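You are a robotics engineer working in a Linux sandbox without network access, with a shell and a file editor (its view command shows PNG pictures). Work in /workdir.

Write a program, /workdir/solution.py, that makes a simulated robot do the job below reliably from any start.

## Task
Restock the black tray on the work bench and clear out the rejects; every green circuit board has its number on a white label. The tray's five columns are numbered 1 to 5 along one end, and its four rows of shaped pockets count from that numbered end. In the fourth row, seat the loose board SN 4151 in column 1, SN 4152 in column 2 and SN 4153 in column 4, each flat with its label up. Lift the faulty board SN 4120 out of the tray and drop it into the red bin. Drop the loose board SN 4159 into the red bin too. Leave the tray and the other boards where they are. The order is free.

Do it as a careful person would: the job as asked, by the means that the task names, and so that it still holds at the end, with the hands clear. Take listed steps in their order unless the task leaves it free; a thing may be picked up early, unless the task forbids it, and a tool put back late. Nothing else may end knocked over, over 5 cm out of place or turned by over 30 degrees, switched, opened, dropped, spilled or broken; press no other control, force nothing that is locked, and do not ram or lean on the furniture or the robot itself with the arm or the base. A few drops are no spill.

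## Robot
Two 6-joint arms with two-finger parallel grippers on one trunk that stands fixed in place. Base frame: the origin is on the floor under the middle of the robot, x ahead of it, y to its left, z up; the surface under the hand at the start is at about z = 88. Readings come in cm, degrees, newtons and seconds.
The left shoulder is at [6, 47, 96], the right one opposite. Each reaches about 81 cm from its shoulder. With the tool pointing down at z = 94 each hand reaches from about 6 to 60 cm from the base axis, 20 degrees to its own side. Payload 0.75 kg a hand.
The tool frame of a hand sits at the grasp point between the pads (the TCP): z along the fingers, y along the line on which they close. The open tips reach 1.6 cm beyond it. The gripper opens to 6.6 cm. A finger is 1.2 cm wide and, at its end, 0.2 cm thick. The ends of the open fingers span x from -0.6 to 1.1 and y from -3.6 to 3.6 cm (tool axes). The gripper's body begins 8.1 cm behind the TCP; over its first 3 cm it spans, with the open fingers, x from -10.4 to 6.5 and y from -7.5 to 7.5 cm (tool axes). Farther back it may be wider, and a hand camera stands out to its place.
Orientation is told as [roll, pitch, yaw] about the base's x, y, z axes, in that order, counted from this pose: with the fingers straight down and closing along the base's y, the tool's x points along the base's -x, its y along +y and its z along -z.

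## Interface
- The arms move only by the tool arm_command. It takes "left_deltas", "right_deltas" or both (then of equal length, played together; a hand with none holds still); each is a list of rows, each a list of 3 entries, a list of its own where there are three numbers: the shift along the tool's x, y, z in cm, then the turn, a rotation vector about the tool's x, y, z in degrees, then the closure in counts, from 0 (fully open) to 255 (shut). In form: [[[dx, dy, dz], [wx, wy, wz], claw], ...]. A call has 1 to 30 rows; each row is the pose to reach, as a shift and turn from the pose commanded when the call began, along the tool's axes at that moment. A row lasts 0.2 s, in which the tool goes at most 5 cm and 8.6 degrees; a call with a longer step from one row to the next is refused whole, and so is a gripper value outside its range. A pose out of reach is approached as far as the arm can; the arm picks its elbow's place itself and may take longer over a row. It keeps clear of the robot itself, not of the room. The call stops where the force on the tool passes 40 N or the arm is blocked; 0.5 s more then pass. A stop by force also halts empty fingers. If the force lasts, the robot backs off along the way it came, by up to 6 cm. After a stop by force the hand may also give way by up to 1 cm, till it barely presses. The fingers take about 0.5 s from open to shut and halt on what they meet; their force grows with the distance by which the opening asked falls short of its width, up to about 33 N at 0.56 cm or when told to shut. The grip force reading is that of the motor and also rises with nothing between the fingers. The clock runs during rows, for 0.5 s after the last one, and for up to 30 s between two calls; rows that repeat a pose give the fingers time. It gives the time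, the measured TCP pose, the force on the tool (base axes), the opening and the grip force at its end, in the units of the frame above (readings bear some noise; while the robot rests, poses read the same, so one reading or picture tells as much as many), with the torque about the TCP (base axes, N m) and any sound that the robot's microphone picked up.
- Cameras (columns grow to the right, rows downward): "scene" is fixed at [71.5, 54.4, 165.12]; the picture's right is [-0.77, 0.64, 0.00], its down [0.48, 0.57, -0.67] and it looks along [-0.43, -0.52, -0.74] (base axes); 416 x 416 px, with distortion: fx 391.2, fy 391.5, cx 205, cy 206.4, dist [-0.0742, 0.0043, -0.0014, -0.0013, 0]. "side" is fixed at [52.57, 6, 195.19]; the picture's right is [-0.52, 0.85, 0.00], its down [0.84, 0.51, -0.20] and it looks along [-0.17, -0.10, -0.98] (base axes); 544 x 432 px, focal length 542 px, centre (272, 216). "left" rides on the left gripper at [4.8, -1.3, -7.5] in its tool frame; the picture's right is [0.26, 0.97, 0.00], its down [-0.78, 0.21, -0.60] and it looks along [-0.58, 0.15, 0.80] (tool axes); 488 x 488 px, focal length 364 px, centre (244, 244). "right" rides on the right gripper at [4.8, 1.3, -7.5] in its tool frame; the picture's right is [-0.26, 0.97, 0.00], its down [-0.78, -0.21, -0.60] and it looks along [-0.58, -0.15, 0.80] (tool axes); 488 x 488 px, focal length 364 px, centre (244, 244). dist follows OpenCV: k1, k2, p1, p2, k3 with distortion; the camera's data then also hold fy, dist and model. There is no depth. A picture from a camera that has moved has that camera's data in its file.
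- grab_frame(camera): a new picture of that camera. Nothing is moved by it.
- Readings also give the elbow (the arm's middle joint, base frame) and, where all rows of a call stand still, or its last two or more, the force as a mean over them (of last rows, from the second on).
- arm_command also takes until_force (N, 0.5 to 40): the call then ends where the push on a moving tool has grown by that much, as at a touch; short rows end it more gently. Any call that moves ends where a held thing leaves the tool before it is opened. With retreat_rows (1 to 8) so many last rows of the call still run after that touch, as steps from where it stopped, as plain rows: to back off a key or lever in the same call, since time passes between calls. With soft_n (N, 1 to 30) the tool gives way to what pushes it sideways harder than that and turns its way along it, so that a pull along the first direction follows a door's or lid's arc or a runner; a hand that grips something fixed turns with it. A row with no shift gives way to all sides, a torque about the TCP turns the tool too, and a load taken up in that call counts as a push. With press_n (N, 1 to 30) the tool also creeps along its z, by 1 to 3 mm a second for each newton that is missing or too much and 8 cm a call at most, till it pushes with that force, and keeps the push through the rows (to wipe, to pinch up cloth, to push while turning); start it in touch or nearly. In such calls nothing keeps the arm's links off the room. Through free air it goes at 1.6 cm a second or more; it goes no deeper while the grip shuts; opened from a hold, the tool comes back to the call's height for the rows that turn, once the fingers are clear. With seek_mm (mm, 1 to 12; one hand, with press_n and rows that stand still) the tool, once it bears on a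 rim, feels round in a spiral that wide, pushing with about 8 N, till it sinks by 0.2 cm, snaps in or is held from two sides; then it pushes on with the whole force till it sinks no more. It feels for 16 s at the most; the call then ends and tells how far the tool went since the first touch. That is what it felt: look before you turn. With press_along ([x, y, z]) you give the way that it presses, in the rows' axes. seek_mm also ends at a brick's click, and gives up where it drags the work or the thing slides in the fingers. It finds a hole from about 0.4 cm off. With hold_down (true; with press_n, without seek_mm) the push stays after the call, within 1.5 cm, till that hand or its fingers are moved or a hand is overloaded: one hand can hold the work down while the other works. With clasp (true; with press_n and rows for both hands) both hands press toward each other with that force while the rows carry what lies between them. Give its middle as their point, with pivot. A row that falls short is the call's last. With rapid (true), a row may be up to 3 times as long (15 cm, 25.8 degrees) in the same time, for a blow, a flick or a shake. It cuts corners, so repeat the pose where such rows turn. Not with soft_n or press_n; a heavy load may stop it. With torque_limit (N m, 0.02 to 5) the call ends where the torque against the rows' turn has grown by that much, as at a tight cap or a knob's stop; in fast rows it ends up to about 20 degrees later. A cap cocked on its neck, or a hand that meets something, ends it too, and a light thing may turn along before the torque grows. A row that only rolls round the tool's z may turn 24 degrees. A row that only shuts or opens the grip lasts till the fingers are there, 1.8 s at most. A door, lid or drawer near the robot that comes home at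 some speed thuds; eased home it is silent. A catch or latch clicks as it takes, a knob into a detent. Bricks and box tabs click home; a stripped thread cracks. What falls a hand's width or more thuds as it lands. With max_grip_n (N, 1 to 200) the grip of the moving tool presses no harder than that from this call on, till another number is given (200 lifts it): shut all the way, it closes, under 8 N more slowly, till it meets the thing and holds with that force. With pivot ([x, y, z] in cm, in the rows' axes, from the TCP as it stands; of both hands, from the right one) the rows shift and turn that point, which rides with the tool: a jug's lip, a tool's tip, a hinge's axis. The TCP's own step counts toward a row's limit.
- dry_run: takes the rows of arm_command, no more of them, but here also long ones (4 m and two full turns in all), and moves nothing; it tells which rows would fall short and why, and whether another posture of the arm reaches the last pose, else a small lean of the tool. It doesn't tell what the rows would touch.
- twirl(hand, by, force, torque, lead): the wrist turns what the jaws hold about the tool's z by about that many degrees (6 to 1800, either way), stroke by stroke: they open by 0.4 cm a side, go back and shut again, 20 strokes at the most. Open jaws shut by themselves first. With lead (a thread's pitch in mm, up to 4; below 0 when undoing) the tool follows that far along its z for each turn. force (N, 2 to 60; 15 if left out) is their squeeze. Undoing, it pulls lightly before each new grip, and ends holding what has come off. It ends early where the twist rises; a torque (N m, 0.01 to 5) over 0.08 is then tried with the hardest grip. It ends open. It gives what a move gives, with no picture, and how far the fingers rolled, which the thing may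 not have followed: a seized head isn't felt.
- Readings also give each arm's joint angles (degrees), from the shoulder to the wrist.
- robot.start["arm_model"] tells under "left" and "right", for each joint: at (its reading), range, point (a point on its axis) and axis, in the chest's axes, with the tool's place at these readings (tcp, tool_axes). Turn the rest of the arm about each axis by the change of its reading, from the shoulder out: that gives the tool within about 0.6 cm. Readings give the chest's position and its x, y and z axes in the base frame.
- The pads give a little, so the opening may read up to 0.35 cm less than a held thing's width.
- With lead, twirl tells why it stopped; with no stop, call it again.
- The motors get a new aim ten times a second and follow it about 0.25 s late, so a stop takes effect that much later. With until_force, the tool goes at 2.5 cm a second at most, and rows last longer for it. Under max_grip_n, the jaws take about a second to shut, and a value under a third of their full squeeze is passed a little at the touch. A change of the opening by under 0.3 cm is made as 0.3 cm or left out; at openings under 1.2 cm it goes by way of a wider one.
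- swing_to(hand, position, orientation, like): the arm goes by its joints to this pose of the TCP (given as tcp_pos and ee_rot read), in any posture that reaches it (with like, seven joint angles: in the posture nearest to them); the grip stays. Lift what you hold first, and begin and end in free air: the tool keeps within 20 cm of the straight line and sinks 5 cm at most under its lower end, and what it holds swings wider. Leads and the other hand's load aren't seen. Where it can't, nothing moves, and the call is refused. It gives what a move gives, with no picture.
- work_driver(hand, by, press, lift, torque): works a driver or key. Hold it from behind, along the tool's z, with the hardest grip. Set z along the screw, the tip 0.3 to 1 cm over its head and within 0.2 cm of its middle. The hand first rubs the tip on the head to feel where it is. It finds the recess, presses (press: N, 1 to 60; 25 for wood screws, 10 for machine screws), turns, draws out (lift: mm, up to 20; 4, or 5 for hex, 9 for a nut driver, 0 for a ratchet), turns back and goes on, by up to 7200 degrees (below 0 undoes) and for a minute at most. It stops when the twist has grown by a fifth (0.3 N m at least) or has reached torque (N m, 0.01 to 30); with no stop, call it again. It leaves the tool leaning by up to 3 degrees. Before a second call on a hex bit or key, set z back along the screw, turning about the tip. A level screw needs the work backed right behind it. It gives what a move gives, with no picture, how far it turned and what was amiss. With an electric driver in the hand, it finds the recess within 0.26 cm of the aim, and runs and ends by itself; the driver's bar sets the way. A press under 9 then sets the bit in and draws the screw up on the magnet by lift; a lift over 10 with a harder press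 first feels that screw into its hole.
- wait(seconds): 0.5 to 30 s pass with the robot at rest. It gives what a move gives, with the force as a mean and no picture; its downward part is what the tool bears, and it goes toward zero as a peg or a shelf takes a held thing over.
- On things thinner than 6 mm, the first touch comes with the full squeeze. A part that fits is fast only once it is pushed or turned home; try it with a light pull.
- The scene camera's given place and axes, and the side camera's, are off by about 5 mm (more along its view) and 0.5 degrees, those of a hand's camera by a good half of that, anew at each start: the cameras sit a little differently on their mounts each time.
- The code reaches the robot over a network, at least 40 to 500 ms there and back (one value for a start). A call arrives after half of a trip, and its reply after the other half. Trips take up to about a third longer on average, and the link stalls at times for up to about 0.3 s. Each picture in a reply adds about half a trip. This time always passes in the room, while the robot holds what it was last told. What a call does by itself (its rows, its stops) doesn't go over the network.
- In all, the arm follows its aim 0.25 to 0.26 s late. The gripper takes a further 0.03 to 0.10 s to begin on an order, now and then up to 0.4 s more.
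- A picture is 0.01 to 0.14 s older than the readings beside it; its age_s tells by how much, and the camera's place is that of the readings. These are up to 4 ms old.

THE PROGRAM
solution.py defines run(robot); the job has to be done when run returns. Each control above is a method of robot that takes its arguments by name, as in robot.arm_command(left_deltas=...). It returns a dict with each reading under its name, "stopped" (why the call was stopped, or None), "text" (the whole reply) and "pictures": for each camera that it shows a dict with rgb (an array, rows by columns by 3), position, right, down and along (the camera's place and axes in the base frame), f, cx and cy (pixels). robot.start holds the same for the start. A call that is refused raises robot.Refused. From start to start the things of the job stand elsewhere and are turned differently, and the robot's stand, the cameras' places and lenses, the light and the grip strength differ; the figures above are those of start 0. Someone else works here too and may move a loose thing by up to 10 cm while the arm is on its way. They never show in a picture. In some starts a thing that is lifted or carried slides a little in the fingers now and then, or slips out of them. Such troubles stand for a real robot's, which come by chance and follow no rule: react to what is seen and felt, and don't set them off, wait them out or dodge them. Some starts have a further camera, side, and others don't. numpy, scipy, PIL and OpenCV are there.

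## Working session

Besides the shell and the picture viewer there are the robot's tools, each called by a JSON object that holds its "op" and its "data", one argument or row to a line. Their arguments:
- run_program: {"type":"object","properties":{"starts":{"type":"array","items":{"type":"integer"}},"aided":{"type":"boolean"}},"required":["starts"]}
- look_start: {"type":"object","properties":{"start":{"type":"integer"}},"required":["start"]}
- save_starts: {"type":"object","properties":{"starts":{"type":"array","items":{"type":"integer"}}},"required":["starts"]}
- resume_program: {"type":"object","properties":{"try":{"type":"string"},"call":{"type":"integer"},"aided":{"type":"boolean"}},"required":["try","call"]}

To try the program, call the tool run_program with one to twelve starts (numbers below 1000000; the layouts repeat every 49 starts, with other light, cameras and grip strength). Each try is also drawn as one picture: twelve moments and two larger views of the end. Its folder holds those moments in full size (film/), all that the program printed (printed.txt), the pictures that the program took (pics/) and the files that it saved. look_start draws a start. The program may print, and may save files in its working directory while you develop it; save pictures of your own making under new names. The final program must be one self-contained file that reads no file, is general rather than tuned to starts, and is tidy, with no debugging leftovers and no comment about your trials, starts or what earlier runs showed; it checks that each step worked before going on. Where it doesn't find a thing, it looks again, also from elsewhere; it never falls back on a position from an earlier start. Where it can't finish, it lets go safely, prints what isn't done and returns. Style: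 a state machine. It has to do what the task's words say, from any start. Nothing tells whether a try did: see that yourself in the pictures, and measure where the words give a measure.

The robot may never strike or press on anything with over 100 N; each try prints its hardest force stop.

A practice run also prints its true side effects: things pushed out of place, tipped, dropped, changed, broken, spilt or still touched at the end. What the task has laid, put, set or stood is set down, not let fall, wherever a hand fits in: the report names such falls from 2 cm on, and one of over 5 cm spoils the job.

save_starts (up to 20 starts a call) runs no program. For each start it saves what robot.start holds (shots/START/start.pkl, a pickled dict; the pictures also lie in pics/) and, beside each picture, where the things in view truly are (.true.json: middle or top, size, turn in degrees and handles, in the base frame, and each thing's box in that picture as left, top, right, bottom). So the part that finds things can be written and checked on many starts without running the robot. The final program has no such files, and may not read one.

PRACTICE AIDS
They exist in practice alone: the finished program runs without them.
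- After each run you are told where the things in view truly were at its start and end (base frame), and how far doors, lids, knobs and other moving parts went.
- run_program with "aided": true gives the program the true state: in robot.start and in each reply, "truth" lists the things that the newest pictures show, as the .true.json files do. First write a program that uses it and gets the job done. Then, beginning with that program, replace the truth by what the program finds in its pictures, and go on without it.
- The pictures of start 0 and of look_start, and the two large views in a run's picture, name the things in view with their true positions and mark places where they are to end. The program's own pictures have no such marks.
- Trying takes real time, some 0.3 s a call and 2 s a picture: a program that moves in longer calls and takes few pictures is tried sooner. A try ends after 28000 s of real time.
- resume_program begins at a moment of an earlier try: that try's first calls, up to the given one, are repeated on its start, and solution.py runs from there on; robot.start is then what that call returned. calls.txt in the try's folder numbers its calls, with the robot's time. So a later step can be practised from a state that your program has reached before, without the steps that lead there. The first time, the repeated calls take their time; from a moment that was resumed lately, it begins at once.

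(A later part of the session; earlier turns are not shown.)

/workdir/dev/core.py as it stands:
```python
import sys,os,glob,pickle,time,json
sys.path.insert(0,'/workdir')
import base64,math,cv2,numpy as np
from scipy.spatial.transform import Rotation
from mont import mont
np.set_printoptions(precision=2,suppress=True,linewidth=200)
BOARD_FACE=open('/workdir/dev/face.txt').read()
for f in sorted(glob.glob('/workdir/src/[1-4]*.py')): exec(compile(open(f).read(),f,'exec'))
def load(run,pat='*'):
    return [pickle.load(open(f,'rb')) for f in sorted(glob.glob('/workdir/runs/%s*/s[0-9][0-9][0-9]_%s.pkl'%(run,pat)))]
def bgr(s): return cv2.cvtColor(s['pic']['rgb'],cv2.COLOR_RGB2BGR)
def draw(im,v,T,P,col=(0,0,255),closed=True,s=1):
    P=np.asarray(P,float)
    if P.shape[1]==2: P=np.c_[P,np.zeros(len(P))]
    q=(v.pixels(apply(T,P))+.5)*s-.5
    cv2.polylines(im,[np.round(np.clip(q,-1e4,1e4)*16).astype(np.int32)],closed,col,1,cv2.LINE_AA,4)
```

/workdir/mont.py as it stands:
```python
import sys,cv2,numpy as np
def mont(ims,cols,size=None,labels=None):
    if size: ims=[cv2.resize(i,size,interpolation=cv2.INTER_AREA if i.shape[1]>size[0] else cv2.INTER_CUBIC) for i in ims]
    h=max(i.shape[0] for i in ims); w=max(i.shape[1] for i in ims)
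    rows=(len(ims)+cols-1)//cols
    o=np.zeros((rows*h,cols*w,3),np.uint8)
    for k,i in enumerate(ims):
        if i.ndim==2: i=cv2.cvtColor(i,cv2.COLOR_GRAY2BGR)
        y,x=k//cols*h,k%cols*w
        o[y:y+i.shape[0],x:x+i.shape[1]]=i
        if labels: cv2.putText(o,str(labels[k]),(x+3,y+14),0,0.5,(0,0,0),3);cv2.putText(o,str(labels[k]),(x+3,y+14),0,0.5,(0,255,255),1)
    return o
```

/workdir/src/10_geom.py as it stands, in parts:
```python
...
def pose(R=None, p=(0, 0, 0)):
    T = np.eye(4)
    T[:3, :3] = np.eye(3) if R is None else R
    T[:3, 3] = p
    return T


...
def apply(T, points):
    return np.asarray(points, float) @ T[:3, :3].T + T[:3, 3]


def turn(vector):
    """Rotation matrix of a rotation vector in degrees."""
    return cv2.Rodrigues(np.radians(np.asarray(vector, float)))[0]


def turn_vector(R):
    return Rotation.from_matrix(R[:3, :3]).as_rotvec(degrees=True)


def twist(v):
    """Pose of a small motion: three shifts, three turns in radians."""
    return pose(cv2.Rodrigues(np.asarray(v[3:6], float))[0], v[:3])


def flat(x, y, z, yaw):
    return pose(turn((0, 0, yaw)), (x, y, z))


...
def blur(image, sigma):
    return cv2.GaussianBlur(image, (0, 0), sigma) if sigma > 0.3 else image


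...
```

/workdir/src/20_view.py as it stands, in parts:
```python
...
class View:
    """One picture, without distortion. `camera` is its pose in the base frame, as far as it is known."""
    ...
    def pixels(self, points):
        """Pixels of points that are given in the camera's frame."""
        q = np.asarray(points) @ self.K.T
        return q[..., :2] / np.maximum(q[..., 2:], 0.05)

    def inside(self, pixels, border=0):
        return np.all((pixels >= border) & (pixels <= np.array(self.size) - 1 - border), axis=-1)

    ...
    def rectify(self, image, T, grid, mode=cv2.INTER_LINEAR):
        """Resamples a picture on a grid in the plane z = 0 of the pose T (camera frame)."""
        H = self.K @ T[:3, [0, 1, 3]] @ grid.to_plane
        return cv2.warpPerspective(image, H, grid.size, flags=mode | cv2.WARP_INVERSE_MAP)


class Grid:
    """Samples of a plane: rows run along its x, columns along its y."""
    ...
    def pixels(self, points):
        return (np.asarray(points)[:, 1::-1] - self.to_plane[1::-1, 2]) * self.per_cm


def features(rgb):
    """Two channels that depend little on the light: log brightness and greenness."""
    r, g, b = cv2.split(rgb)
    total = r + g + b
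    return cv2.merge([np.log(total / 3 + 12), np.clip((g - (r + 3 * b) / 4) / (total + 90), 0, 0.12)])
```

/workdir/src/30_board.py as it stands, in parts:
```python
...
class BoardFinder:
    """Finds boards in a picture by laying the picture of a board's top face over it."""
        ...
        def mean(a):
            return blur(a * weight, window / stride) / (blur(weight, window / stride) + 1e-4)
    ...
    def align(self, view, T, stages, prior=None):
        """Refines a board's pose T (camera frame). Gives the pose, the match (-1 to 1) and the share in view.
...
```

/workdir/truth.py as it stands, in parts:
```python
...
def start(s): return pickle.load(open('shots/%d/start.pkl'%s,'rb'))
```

View /workdir/v/a.png

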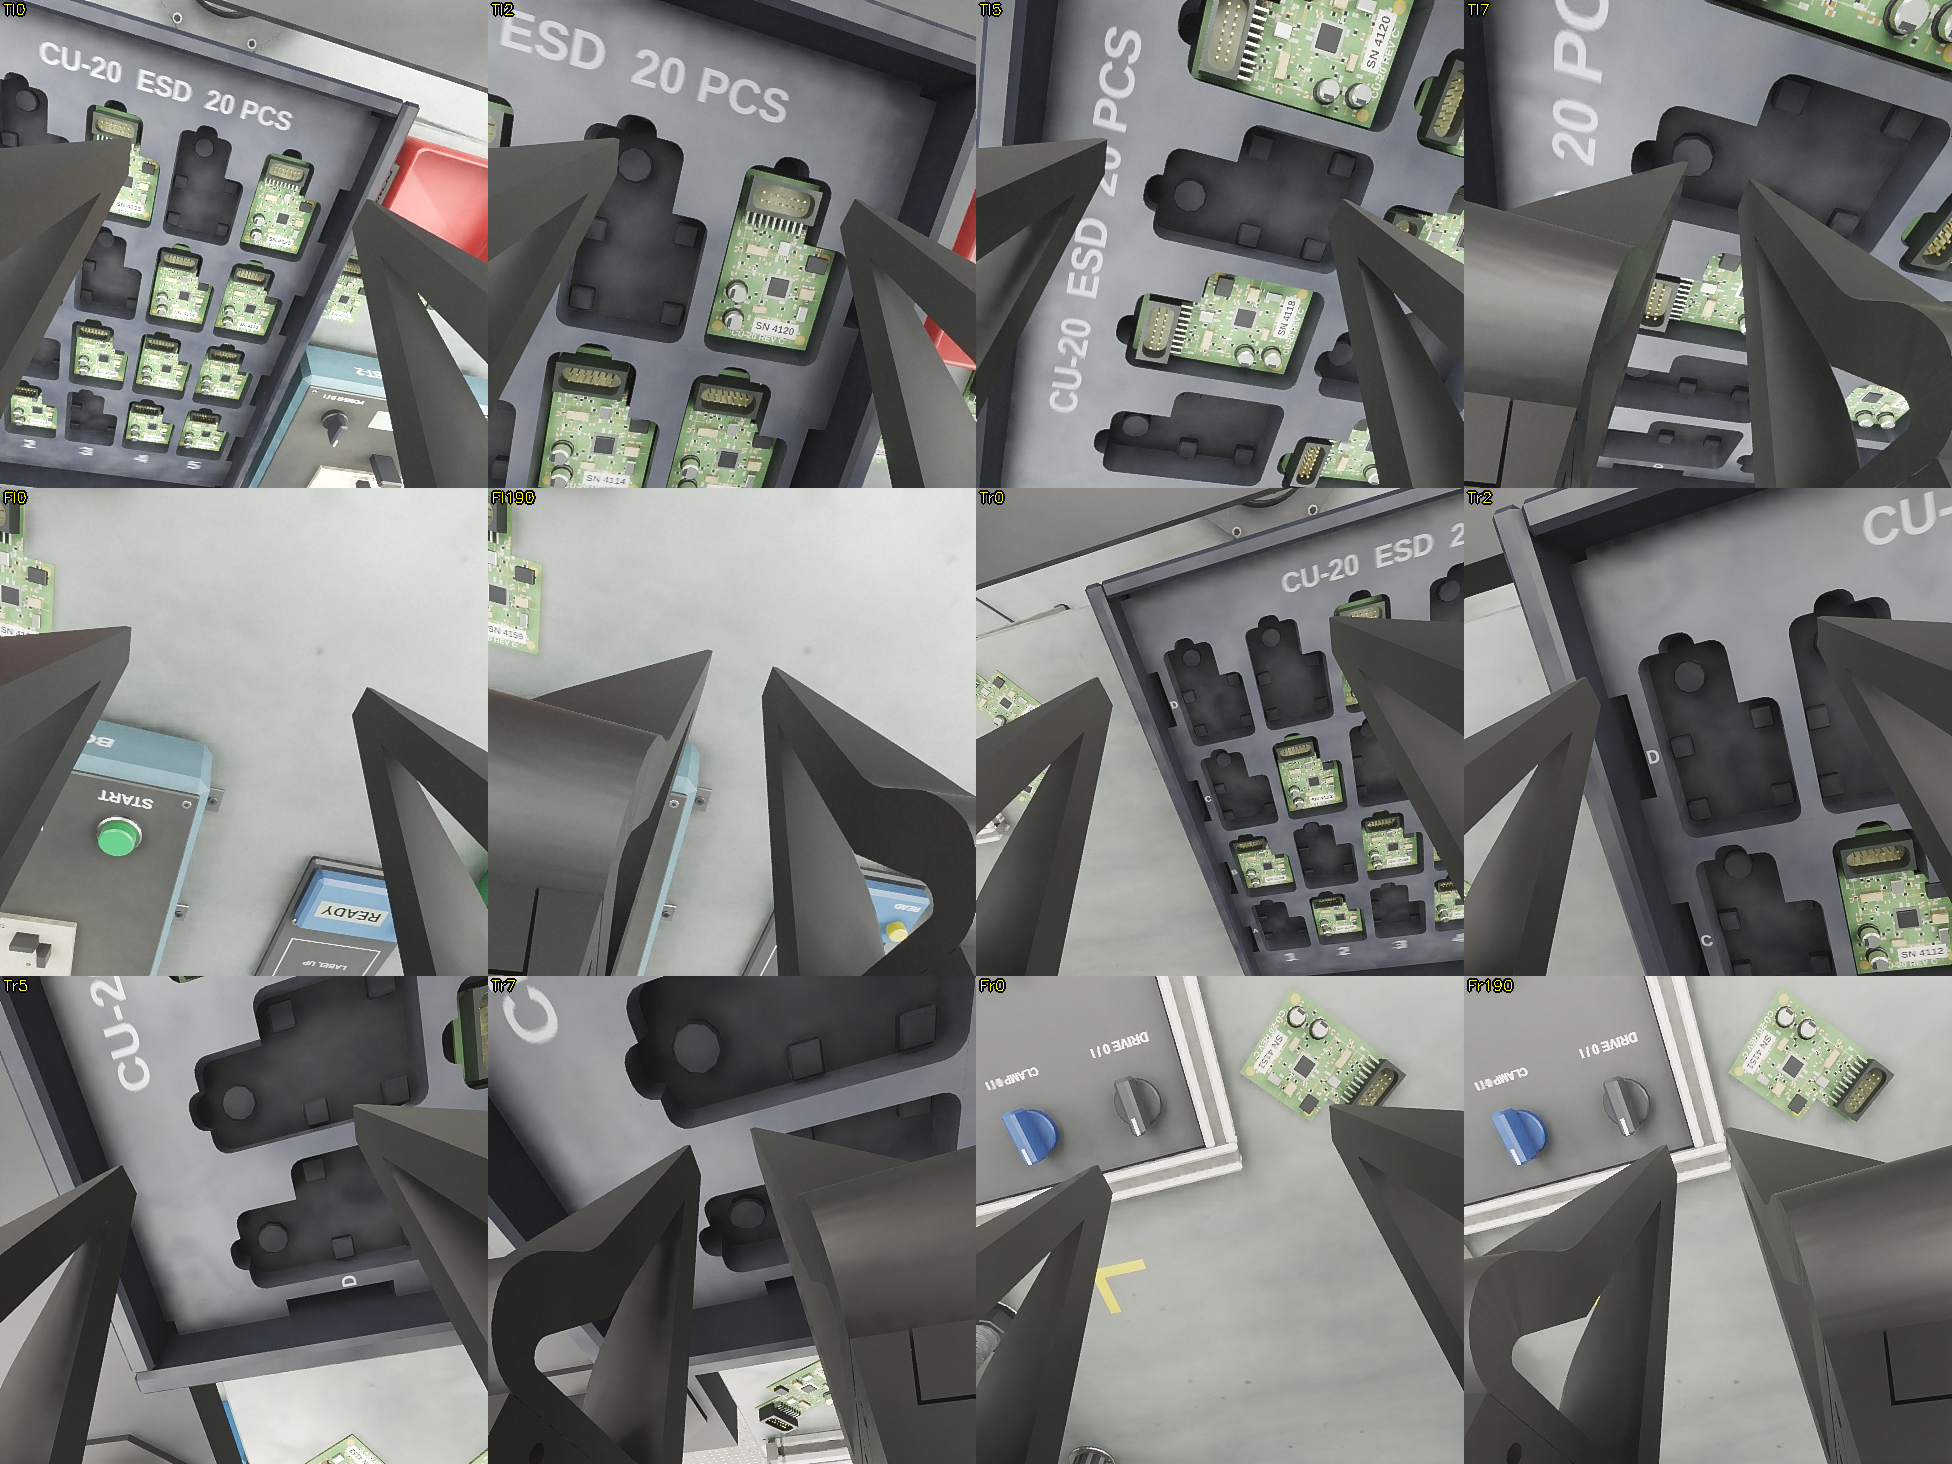

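```bash
cd /workdir; cat > dev/t5.py <<'E'
from core import *
bf=BoardFinder()
ty=-1.7
G=Grid(19,52,-24,20,20); out=[]
D=[]
for s in load('005_start3','T*'):
    v=View(s['pic']); best=None; Ts=[]
    for x,c in [(32.6,0),(32.6,2),(43.8,-1),(43.8,1),(43.8,2)]:
        W=flat(x,ty+7.35*c,91.26,0); T0=inv(v.camera)@W
        if T0[2,3]<3 or not v.inside(v.pixels(T0[:3,3]),20): continue
        T,m,sh=bf.align(v,T0,COARSE+FINE)
        if m>0.75 and sh>0.8: Ts.append((m,W,T))
    if not Ts: continue
    P=np.vstack([apply(W,np.c_[BOARD_OUTLINE[1:4],[0,0,0]].tolist()+[[-2,-2.9,0]]) for m,W,T in Ts]); q=np.vstack([v.pixels(apply(T,np.c_[BOARD_OUTLINE[1:4],[0,0,0]].tolist()+[[-2,-2.9,0]])) for m,W,T in Ts])
    C=Ts[0][2]@inv(Ts[0][1]); r,t=cv2.solvePnPRefineLM(P,q,v.K,None,cv2.Rodrigues(C[:3,:3])[0],C[:3,3:].copy()); C=pose(cv2.Rodrigues(r)[0],t.ravel())
    print(s['tag'],[round(m,2) for m,_,_ in Ts],np.abs(v.pixels(apply(C,P))-q).max().round(2),inv(C)[:3,3]-v.camera[:3,3],turn_vector(inv(C)@inv(v.camera)))
    D.append((s['tag'],v,C))
pickle.dump([(t,v.rgb,v.K,C) for t,v,C in D],open('dev/trayviews.pkl','wb'))
G=Grid(25,40,0,18,40)
for h in np.arange(91.9,92.8,0.1):
    R=np.array([v.rectify(v.features[...,0],C@flat(0,0,h,0),G) for t,v,C in D if t in('Tl1','Tl2','Tl4','Tl5')]); R=np.array([blur(r,2)-blur(r,8) for r in R])
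    print('%.1f %.4f'%(h,np.mean(np.median(R,0)[50:,:380]**2)),end=' | ')
E
python3 dev/t5.py
```

```text
Tl0 [0.84, 0.78, 0.77] 0.33 [ 0.2  -0.49 -0.07] [0.4  0.05 0.64]
Tl1 [0.87, 0.84, 0.85] 0.51 [ 0.09 -0.37 -0.13] [ 0.58 -0.14  0.55]
Tl2 [0.9, 0.79] 0.59 [ 0.09 -0.25 -0.15] [ 0.45 -0.26  0.49]
Tl3 [0.76, 0.78] 0.33 [ 0.13 -0.11  0.12] [-0.06  0.22  0.13]
Tl4 [0.9, 0.84] 0.7 [ 0.22 -0.17  0.02] [0.3  0.45 0.41]
Tl5 [0.89, 0.91] 0.9 [ 0.22 -0.09  0.06] [0.32 0.33 0.37]
Tr0 [0.79] 0.0 [0.23 0.2  0.42] [-0.08  0.21 -0.83]
Tr1 [0.85] 0.0 [0.19 0.32 0.2 ] [-0.5   0.03 -0.75]
Tr2 [0.83] 0.0 [0.14 0.29 0.27] [-0.61  0.16 -0.6 ]
Tr3 [0.79] 0.0 [0.04 0.25 0.3 ] [-0.16 -0.02 -0.59]
91.9 0.0072 | 92.0 0.0073 | 92.1 0.0073 | 92.2 0.0074 | 92.3 0.0074 | 92.4 0.0074 | 92.5 0.0073 | 92.6 0.0072 | 92.7 0.0070 | 
```

```bash
cd /workdir; cat > dev/t6.py <<'E'
from core import *
D=pickle.load(open('dev/trayviews.pkl','rb'))
G=Grid(-7,7,-4.5,4.5,60); ims=[]
for t,rgb,K,C in D:
    if t not in('Tl1','Tl2','Tl5'): continue
    H=K@(C@flat(32.6,5.65,92.35,0))[:3,[0,1,3]]@G.to_plane
    im=cv2.warpPerspective(rgb[...,::-1].copy(),H,G.size,flags=cv2.INTER_CUBIC|cv2.WARP_INVERSE_MAP); im=(255*(im.clip(0,255)/160).clip(0,1)**.7).astype(np.uint8)
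    for Y in range(-4,5): u=int((Y+4.5)*60); cv2.line(im,(u,0),(u,2000),(0,160,255),1); cv2.putText(im,'%d'%Y,(u+2,12),0,.5,(0,0,255))
    for X in range(-6,7): v=int((X+7)*60); cv2.line(im,(0,v),(2000,v),(0,160,255),1); cv2.putText(im,'%d'%X,(2,v-2),0,.5,(0,0,255))
    ims.append(im)
cv2.imwrite('v/a.png',np.hstack(ims))
E
python3 dev/t6.py
```

```text
(no output)
```

View /workdir/v/a.png

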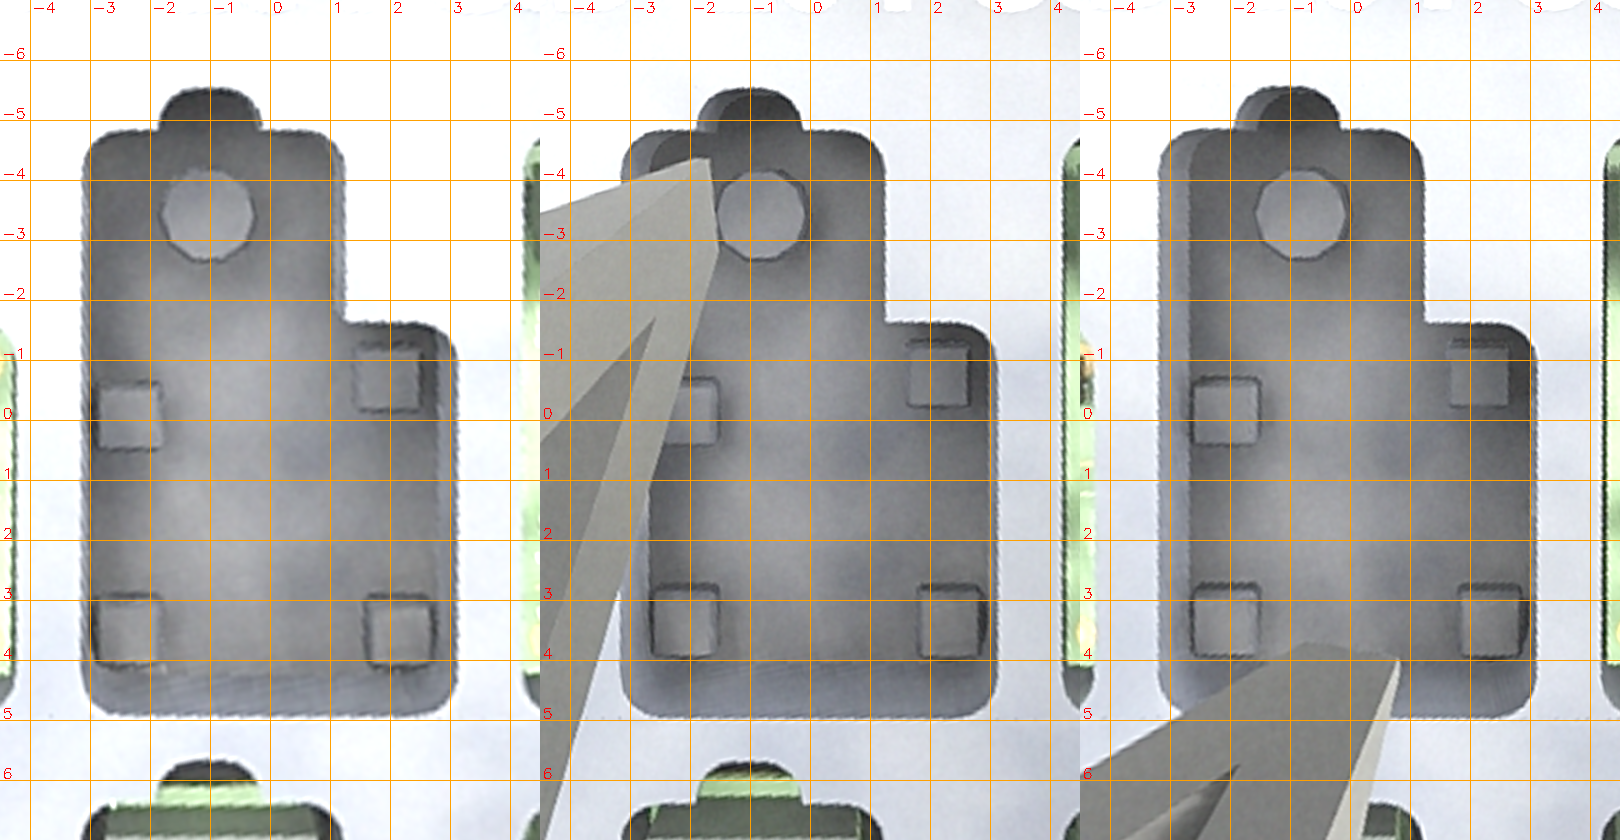

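```bash
cd /workdir; cat > dev/t7.py <<'E'
from core import *
R0=np.diag([-1.,1,-1])
def tool(s,h): return pose(Rotation.from_euler('xyz',s[h+'_ee_rot'],degrees=True).as_matrix()@R0,s[h+'_tcp_pos'])
for h in ('left','right'):
    E=[]
    for k in range(40):
        s=pickle.load(open('shots/%d/start.pkl'%k,'rb')); e=inv(tool(s,h))@View(s['pictures'][h]).camera; E.append(np.r_[e[:3,3],turn_vector(e)])
    print(h,np.mean(E,0).round(3).tolist(),np.std(E,0))
S={s['tag']:s for s in load('004')}
def onplane(v,C,px,axis,val):
    r=np.c_[px,np.ones(len(px))]@(C[:3,:3]@np.linalg.inv(v.K)).T
    return C[:3,3]+r*((val-C[axis,3])/r[:,axis])[:,None]
s=S['fingA']; v=View(s['pic']); C=inv(tool(s,'left'))@v.camera
px=np.array([[445,66],[483,59],[368,340],[372,375],[570,255],[612,305],[590,350],[405,425],[580,420],[385,465],[378,600],[598,570],[700,435],[755,375],[803,420],[748,482],[95,605],[165,583],[310,630],[62,730],[230,788]])/3+[80,200]
print(np.c_[px,onplane(v,C,px,1,-1.1)].round(1).tolist())
s=S['fingC']; v=View(s['pic']); C=inv(tool(s,'left'))@v.camera
px=(np.array([[1318,50],[1440,190],[1475,255],[1505,385],[1420,400],[1578,368],[1603,480],[925,490]])-[864,0])/3+[120,190]
print(onplane(v,C,px,0,-1.5).round(1).tolist())
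# mean of the start pictures
ims=[]
for h in ('left','right'):
    A=np.array([pickle.load(open('shots/%d/start.pkl'%k,'rb'))['pictures'][h]['rgb'] for k in range(40)]).astype(np.float32)
    ims.append((A.mean(0)*1.6).clip(0,255).astype(np.uint8)[...,::-1])
F={s['tag']:s for s in load('005_start3','F*')}
ims+=[cv2.resize((255*(bgr(F[t])/255.)**.6).astype(np.uint8)[110:270,x:x+160],None,fx=3.05,fy=3.05,interpolation=cv2.INTER_CUBIC) for t,x in (('Fl190',170),('Fl100',160))]
cv2.imwrite('v/a.png',mont(ims,4))
E
python3 dev/t7.py
```

```text
left [4.834, -1.292, -7.424, -31.164, -23.989, 72.442] [0.1  0.1  0.02 0.07 0.07 0.05]
right [4.821, 1.284, -7.471, -25.691, -33.379, 100.8] [0.05 0.05 0.02 0.07 0.08 0.06]
[[228.3, 222.0, -0.6, -1.1, -1.9], [241.0, 219.7, 0.3, -1.1, -2.0], [202.7, 313.3, -3.6, -1.1, -8.1], [204.0, 325.0, -3.7, -1.1, -8.9], [270.0, 285.0, 1.5, -1.1, -7.0], [284.0, 301.7, 2.2, -1.1, -8.3], [276.7, 316.7, 1.5, -1.1, -9.2], [215.0, 341.7, -3.1, -1.1, -10.1], [273.3, 340.0, 1.0, -1.1, -10.7], [208.3, 355.0, -3.7, -1.1, -11.0], [206.0, 400.0, -4.4, -1.1, -13.9], [279.3, 390.0, 0.8, -1.1, -14.0], [313.3, 345.0, 3.6, -1.1, -11.4], [331.7, 325.0, 5.1, -1.1, -10.4], [347.7, 340.0, 5.9, -1.1, -11.5], [329.3, 360.7, 4.4, -1.1, -12.6], [111.7, 401.7, -11.4, -1.1, -13.1], [135.0, 394.3, -9.6, -1.1, -12.8], [183.3, 410.0, -6.1, -1.1, -14.4], [100.7, 443.3, -12.7, -1.1, -15.8], [156.7, 462.7, -8.6, -1.1, -17.6]]
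[[-1.5, -2.9, -2.5], [-1.5, -5.0, -6.2], [-1.5, -5.5, -7.8], [-1.5, -5.5, -10.7], [-1.5, -3.6, -10.7], [-1.5, -7.1, -10.6], [-1.5, -7.1, -12.9], [-1.5, 8.0, -10.8]]
```

View /workdir/v/a.png

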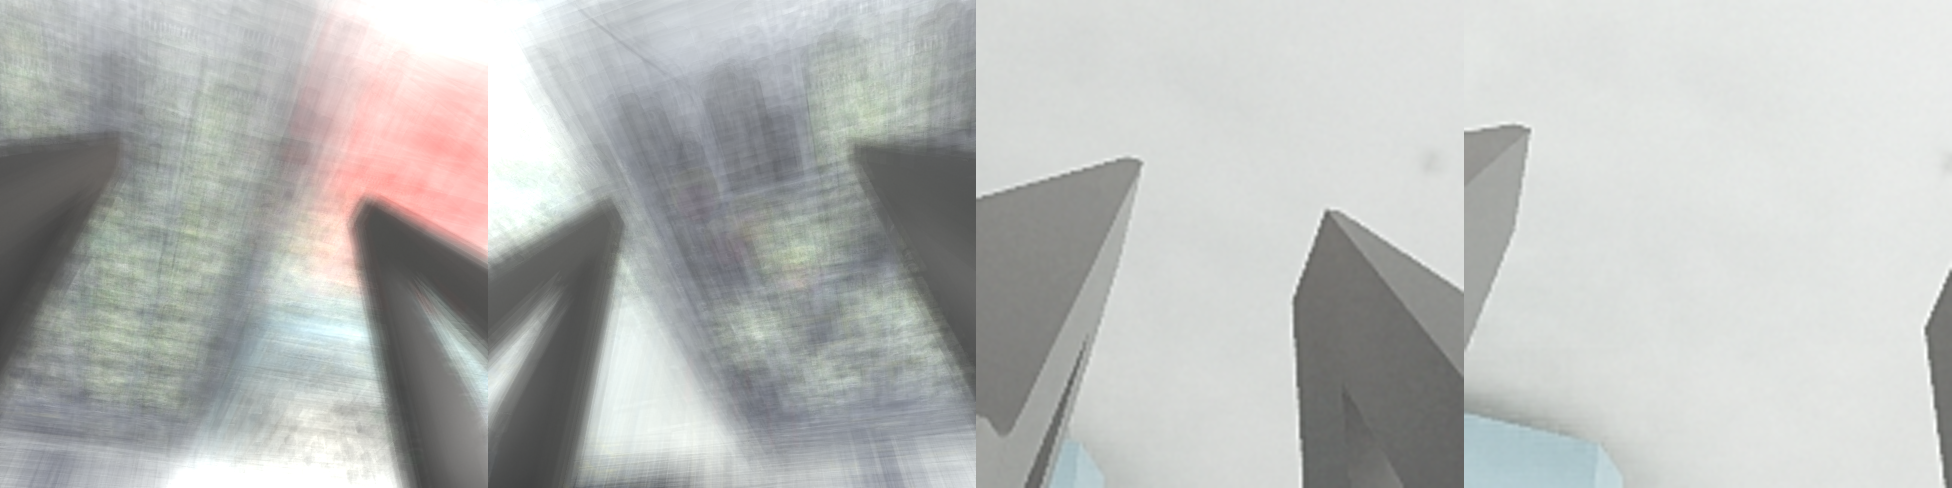

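```bash
cd /workdir; cat >> src/20_view.py <<'E'
def find_edges(view, image, T, points, tangents, reach):
    """Looks, across each model edge, for the step from dark (left of the tangent) to bright.

    Gives the pixels found, the edges' normals in the picture and the heights of the steps."""
    at = view.pixels(apply(T, points))
    along = view.pixels(apply(T, points + 0.02 * tangents)) - at
    along /= np.linalg.norm(along, axis=1, keepdims=True) + 1e-9
    normals = np.c_[-along[:, 1], along[:, 0]]
    steps = np.arange(-reach - 3, reach + 4)
    line = at[:, None] + steps[:, None] * normals[:, None]
    profile = np.mean([cv2.remap(image, (line + k * along[:, None]).astype(np.float32), None, cv2.INTER_LINEAR)
                       for k in (-1.5, 0, 1.5)], axis=0)
    rise = (profile[:, 3:-1] + 0.5 * profile[:, 4:] - profile[:, 1:-3] - 0.5 * profile[:, :-4]) / 1.5
    nearness = 1 - 0.5 * (steps[3:-3] / reach) ** 2
    k = np.argmax(np.minimum(rise[:, 1:-1], 0.35 + 0.1 * rise[:, 1:-1]) * nearness, axis=1) + 1
    before, peak, after = (rise[np.arange(len(k)), k + d] for d in (-1, 0, 1))
    offset = steps[k + 2] + np.clip(0.5 * (before - after) / np.minimum(before - 2 * peak + after, -1e-6), -1, 1)
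    return at + offset[:, None] * normals, normals, peak * (peak >= np.maximum(before, after))


def fit_edges(view, image, T, points, tangents, reaches, prior, shown):
    """Refines the pose T (camera frame) of an edge model; `shown` tells which of its points can be seen.

    Gives the pose, the points that were looked for, those that were found, and the pose's information matrix."""
    looked = found = np.zeros(len(points), bool)
    A = np.zeros((6, 6))
    for reach in reaches:
        looked = shown(T)
        found = np.zeros(len(points), bool)
        if looked.sum() < 12:
            break
        model = points[looked]
        target, normals, step = find_edges(view, image, T, model, tangents[looked], reach)
        for scale in (reach, 0.5 * reach, 0.3 * reach):
            P = apply(T, model)
            at = view.pixels(P)
            error = np.sum((target - at) * normals, axis=1)
            weight = np.clip(step / 0.25, 0, 1) * np.clip(1 - (error / max(scale, 1.2)) ** 2, 0, 1) ** 2
            d = (normals @ view.K[:2] - np.outer(np.sum(normals * at, axis=1), [0, 0, 1])) / P[:, 2:] @ T[:3, :3]
            J = np.c_[d, np.cross(model, d)]
            A = (J.T * weight) @ J / max(scale / 2, 1) ** 2
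            off = inv(T) @ prior[0]
            b = J.T @ (weight * error) / max(scale / 2, 1) ** 2 + prior[1] @ np.r_[off[:3, 3], np.radians(turn_vector(off))]
            T = T @ twist(np.linalg.solve(A + prior[1], b))
        found[looked] = (step > 0.1) & (np.abs(error) < 1.2)
    return T, looked, found, A


E
cat > dev/t8.py <<'E'
from core import *
from scipy.optimize import least_squares
MOUNT={'left':pose(turn([-31.164,-23.989,72.442]),[4.82,-1.29,-7.45]),'right':pose(turn([-25.691,-33.379,100.8]),[4.82,1.29,-7.45])}
D=[]
for k in range(40):
    s=pickle.load(open('shots/%d/start.pkl'%k,'rb'))
    for h in MOUNT: D.append((h,(k,h),View(s['pictures'][h]),6.6))
for k in (0,3,13):
    for s in load('005_start%d'%k,'F*'): D.append((s['cam'],(k,s['cam']),View(s['pic']),s[s['cam']+'_opening'])); print(k,s['tag'],D[-1][3],end=';')
def model(z,h,w):
    xa,xb,zt,sa,sb,t0,st,y0=z; P=[];Tn=[]
    for s in (-1,1):
        y=s*(w/2+y0); near=(s<0)==(h=='left')
        def seg(a,b,n,lo,hi):
            a,b=np.array(a),np.array(b); u=np.linspace(lo,hi,n)[:,None]; P.append(a+u*(b-a)); Tn.append(np.tile((b-a)/np.linalg.norm(b-a)*s,(n,1)))
        seg((xb,y,zt),(xa,y,zt),8,.15,.85)
        seg((xb-3*sb,y,zt-3),(xb,y,zt),16,0,.93)
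        if near or w<3: seg((xa,y+s*t0,zt),(xa+3*sa,y+s*(t0+3*st),zt-3),16,.07,.9)
        else: seg((xa,y,zt),(xa+3*sa,y,zt-3),16,.07,.9)
    return np.vstack(P),np.vstack(Tn)
v=D[81][2]
h='right'; v=[d for d in D if d[1]==(3,'right')][1][2]
def onplane(v,C,px,axis,val):
    r=np.c_[px,np.ones(len(px))]@(C[:3,:3]@np.linalg.inv(v.K)).T
    return C[:3,3]+r*((val-C[axis,3])/r[:,axis])[:,None]
print(onplane(v,MOUNT[h],np.array([[122,190],[135,217],[84,487],[0,262]]),1,-3.3),onplane(v,MOUNT[h],np.array([[355,130],[356,161],[487,395]]),1,3.3))
E
python3 dev/t8.py
```

```text
0 Fl0 6.6;0 Fl100 4.0;0 Fl190 1.68;0 Fr0 6.6;0 Fr100 4.0;0 Fr190 1.68;3 Fl0 6.6;3 Fl100 4.0;3 Fl190 1.68;3 Fr0 6.6;3 Fr100 4.0;3 Fr190 1.7;13 Fl0 6.57;13 Fl100 3.99;13 Fl190 1.68;13 Fr0 6.57;13 Fr100 4.06;13 Fr190 1.65;[[ 0.93 -3.3   1.72]
 [ 0.04 -3.3   1.66]
 [-1.5  -3.3  -4.86]
 [ 2.3  -3.3  -3.08]] [[ 0.82  3.3   2.12]
 [-0.19  3.3   2.33]
 [-0.45  3.3  -4.73]]
```

```bash
cd /workdir; cat >> dev/t8.py <<'E'
z=np.array([0.87,-0.07,1.7,0.35,0.2,0.1,0.45,0.0]); keys=sorted(set(d[1] for d in D)); mt={k:np.eye(4) for k in keys}
pri=np.diag([1/.2**2]*3+[1/.005**2]*3)
for it in range(5):
    obs=[]
    for h,k,v,w in D:
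        P,Tn=model(z,h,w); T0=inv(MOUNT[h])
        T,l,f,A=fit_edges(v,v.features[...,0].copy(),T0@mt[k],P,Tn*SG if 'SG' in dir() else Tn,(14,8,4) if it<2 else (5,3),(T0,pri),lambda T:np.ones(len(P),bool))
        if w>6: mt[k]=inv(T0)@T
        tg,n,st=find_edges(v,v.features[...,0].copy(),T,P,Tn,8 if it<2 else 3)
        obs.append((h,k,v,w,tg,n,np.clip(st/.3,0,1)))
    def res(u):
        zz=u[:8]; out=[]; M={k:twist(u[8+6*i:14+6*i]) for i,k in enumerate(keys)}
        for h,k,v,w,tg,n,wt in obs:
            out.append(np.sum((tg-v.pixels(apply(inv(MOUNT[h])@M[k],model(zz,h,w)[0])))*n,1)*wt/1.0)
        return np.r_[np.concatenate(out),(u[8:].reshape(-1,6)/[.3,.3,.3,.01,.01,.01]).ravel()]
    from scipy.sparse import lil_matrix
    u0=np.r_[z,np.concatenate([np.r_[mt[k][:3,3],np.radians(turn_vector(mt[k]))] for k in keys])]
    sp=lil_matrix((80*len(obs)+6*len(keys),len(u0)),dtype=int); sp[:80*len(obs),:8]=1
    for i,o in enumerate(obs): j=keys.index(o[1]); sp[80*i:80*i+80,8+6*j:14+6*j]=1
    for j in range(6*len(keys)): sp[80*len(obs)+j,8+j]=1
    o=least_squares(res,u0,jac_sparsity=sp,loss='cauchy',f_scale=0.7,max_nfev=25,x_scale='jac'); z=o.x[:8]
    for i,k in enumerate(keys): mt[k]=twist(o.x[8+6*i:14+6*i])
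    m=o.x[8:].reshape(-1,6); print(z.round(3).tolist(),np.median(np.abs(o.fun[:80*len(obs)])),m.mean(0),m.std(0)*[1,1,1,57,57,57])
ims=[]
for h,k,v,w in D[80:86]+D[2:6]:
    im=cv2.resize(v.rgb[...,::-1].astype(np.uint8),None,fx=2,fy=2)
    for p in v.pixels(apply(inv(MOUNT[h])@mt[k],model(z,h,w)[0])): cv2.circle(im,tuple(int(a) for a in (p+.5)*2),1,(0,0,255),-1)
    ims.append(im[200:640,140:840])
cv2.imwrite('v/a.png',mont([ims[i] for i in (0,2,3,5,6,7)],3,size=(600,377)))
print([(k,mt[k][:3,3]) for k in keys if k[0] in (0,3,13)])
E
python3 dev/t8.py | tail -6
```

```text
[0.872, -0.105, 1.703, 0.353, 0.187, -0.001, 0.446, -0.002] 0.20630279829432893 [-0.02 -0.01  0.05  0.   -0.   -0.  ] [0.1  0.1  0.17 0.37 0.78 0.37]
[0.865, -0.129, 1.711, 0.362, 0.177, -0.093, 0.446, -0.006] 0.20860949481675442 [-0.01 -0.01  0.05  0.   -0.   -0.  ] [0.13 0.12 0.18 0.38 0.56 0.4 ]
[0.863, -0.128, 1.713, 0.364, 0.176, -0.15, 0.457, -0.009] 0.04126363883226704 [-0.01 -0.01  0.05  0.   -0.   -0.  ] [0.13 0.12 0.18 0.25 0.29 0.23]
[0.863, -0.128, 1.708, 0.366, 0.176, -0.172, 0.473, -0.012] 0.042641842245536826 [-0.01 -0.01  0.05  0.   -0.   -0.  ] [0.13 0.12 0.18 0.19 0.25 0.18]
[0.862, -0.132, 1.714, 0.366, 0.175, -0.222, 0.481, -0.014] 0.039197876197272746 [-0.   -0.01  0.04  0.   -0.   -0.  ] [0.13 0.12 0.18 0.2  0.26 0.17]
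[((0, 'left'), array([-0.18,  0.07,  0.04])), ((0, 'right'), array([-0.03,  0.05,  0.24])), ((3, 'left'), array([-0.05,  0.11, -0.15])), ((3, 'right'), array([ 0.06, -0.08,  0.02])), ((13, 'left'), array([-0.07, -0.  ,  0.  ])), ((13, 'right'), array([ 0.04, -0.09,  0.07]))]
```

View /workdir/v/a.png

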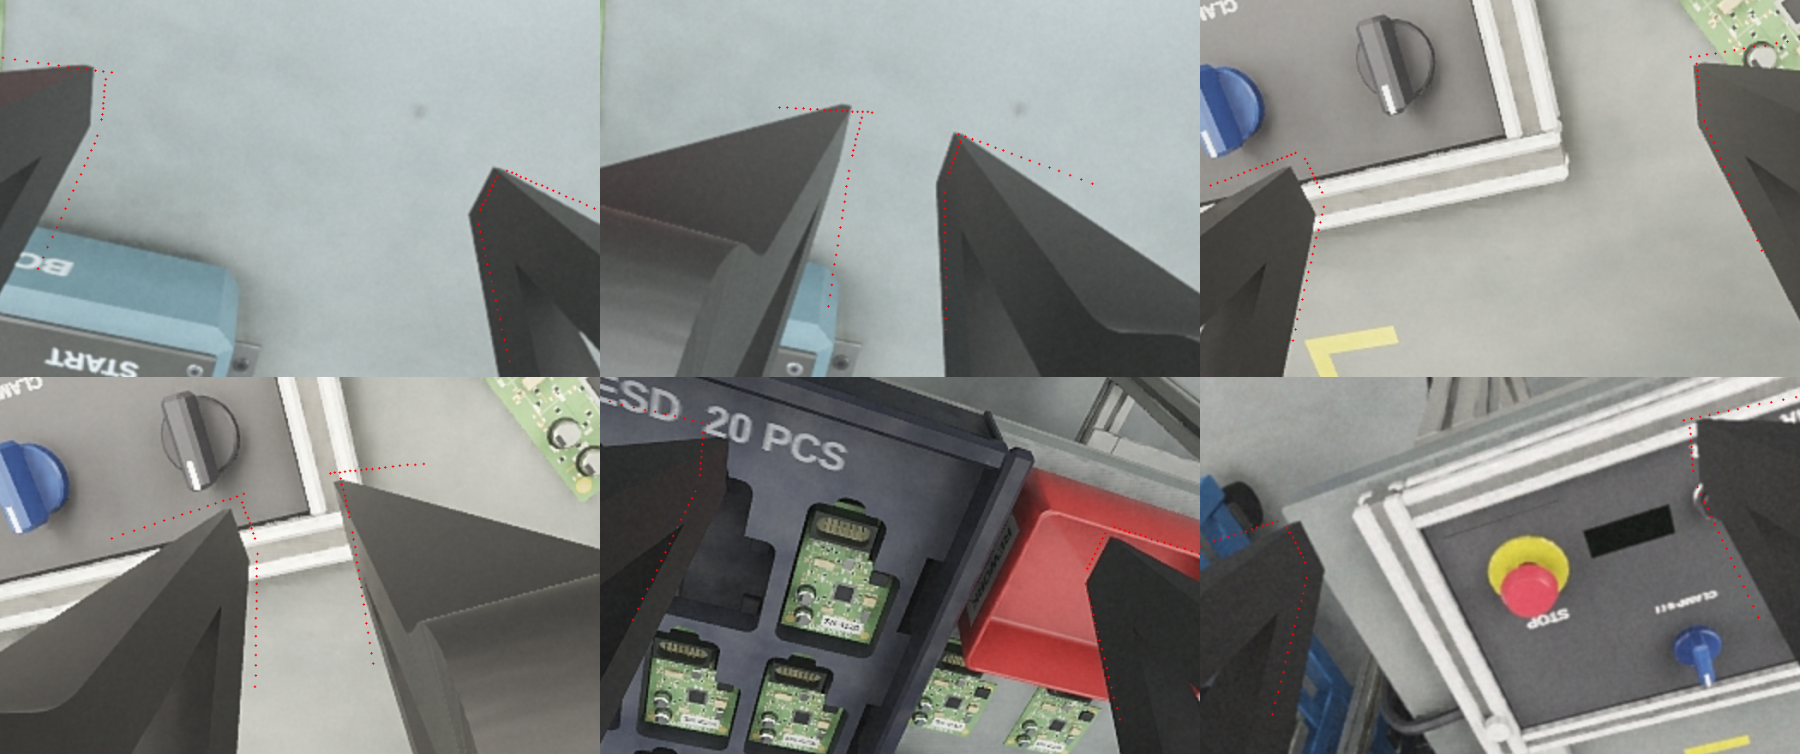

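```bash
cd /workdir; sed -i 's/np.linalg.norm(b-a)\*s,(n,1)/np.linalg.norm(b-a)*-s,(n,1)/; s/z=np.array(\[0.87,-0.07,1.7,0.35,0.2,0.1,0.45,0.0\])/z=np.array([0.87,-0.07,1.7,0.3,0.2,0.05,0.45,0.0])/; s/(14,8,4) if it<2 else (5,3)/(14,8,4) if it<3 else (5,3)/; s/8 if it<2 else 3/12 if it<2 else 3/' dev/t8.py; python3 dev/t8.py | tail -4
```

```text
[0.895, -0.131, 1.697, 0.308, 0.201, -0.085, 0.148, 0.02] 0.08150684412423456 [ 0.01 -0.02 -0.01 -0.    0.    0.  ] [0.18 0.13 0.23 0.33 0.26 0.27]
[0.895, -0.132, 1.7, 0.308, 0.202, -0.076, 0.14, 0.022] 0.08485671760054803 [ 0.01 -0.02 -0.01 -0.    0.    0.  ] [0.17 0.13 0.23 0.31 0.27 0.29]
[0.895, -0.132, 1.702, 0.309, 0.202, -0.067, 0.135, 0.022] 0.08542945023691788 [ 0.01 -0.02 -0.02 -0.   -0.    0.  ] [0.18 0.13 0.23 0.29 0.27 0.29]
[((0, 'left'), array([-0.18, -0.11,  0.11])), ((0, 'right'), array([-0.08, -0.05,  0.03])), ((3, 'left'), array([-0.08,  0.07, -0.07])), ((3, 'right'), array([ 0.06, -0.06,  0.24])), ((13, 'left'), array([-0.2 ,  0.02, -0.07])), ((13, 'right'), array([-0.06,  0.05,  0.23]))]
```

View /workdir/v/a.png

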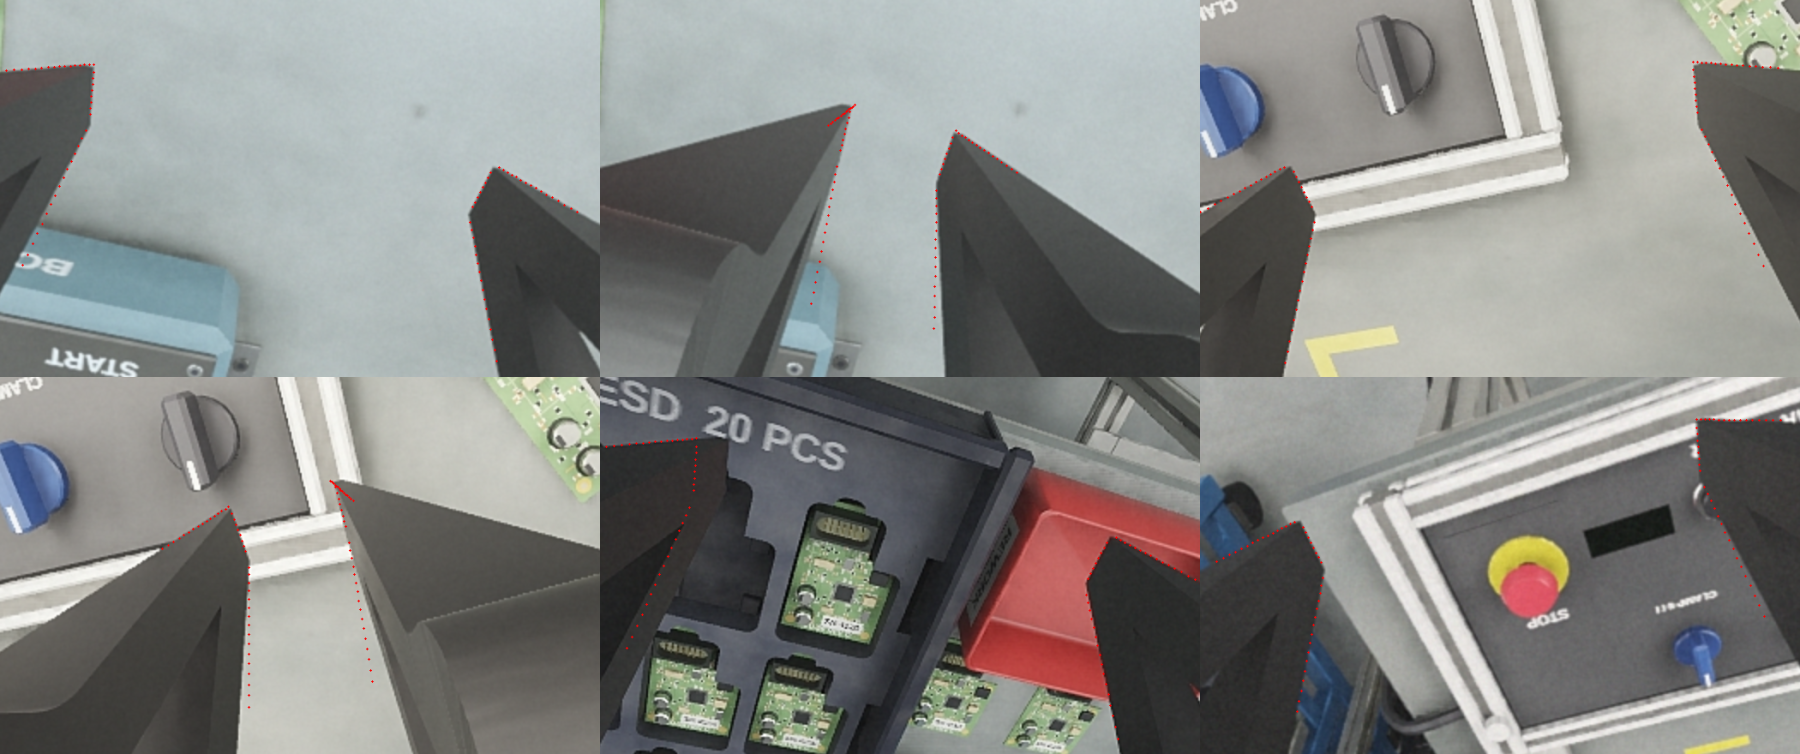

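```bash
cd /workdir; python3 - <<'E'
s=open('dev/t8.py').read()
s=s.replace("xa,xb,zt,sa,sb,t0,st,y0=z","xa,xb,zt,sa,sb,t0,st,y0,sy,so=z")
s=s.replace("seg((xb-3*sb,y,zt-3)","seg((xb-3*sb,y+3*s*sy,zt-3)").replace("(xa+3*sa,y,zt-3)","(xa+3*sa,y+3*s*sy,zt-3)").replace("(xa+3*sa,y+s*(t0+3*st),zt-3)","(xa+3*so,y+s*(t0+3*st),zt-3)")
s=s.replace("[0.87,-0.07,1.7,0.3,0.2,0.05,0.45,0.0]","[0.895,-0.13,1.7,0.31,0.2,0.1,0.5,0.0,0.04,0.31]")
s=s.replace("u[:8]","u[:10]").replace("u[8+6*i:14+6*i]","u[10+6*i:16+6*i]").replace("u[8:]","u[10:]").replace(",:8]=1",",:10]=1").replace("8+6*j:14+6*j","10+6*j:16+6*j").replace("+j,8+j]","+j,10+j]").replace("o.x[:8]","o.x[:10]").replace("o.x[8+6*i:14+6*i]","o.x[10+6*i:16+6*i]").replace("o.x[8:]","o.x[10:]")
s=s.replace("np.clip(st/.3,0,1)))","np.clip(st/.3,0,1)*(1 if len(obs)<80 else 2)))").replace("range(5):\n    obs","range(7):\n    obs").replace("12 if it<2 else 3","14 if it<3 else 3")
open('dev/t8.py','w').write(s)
E
python3 dev/t8.py | tail -3
```

```text
[0.899, -0.15, 1.751, 0.3, 0.293, 0.01, 0.277, 0.017, 0.071, 0.262] 0.09954475148948375 [-0.   -0.04 -0.08 -0.    0.   -0.  ] [0.18 0.13 0.26 0.22 0.24 0.25]
[0.899, -0.148, 1.752, 0.298, 0.298, 0.015, 0.277, 0.016, 0.074, 0.261] 0.1012364228893631 [-0.   -0.04 -0.09 -0.    0.    0.  ] [0.18 0.13 0.26 0.21 0.23 0.25]
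[((0, 'left'), array([-0.21, -0.1 ,  0.06])), ((0, 'right'), array([-0.1 , -0.06, -0.03])), ((3, 'left'), array([-0.12,  0.09, -0.08])), ((3, 'right'), array([ 0.02, -0.09,  0.26])), ((13, 'left'), array([-0.23,  0.02, -0.13])), ((13, 'right'), array([-0.08,  0.05,  0.17]))]
```

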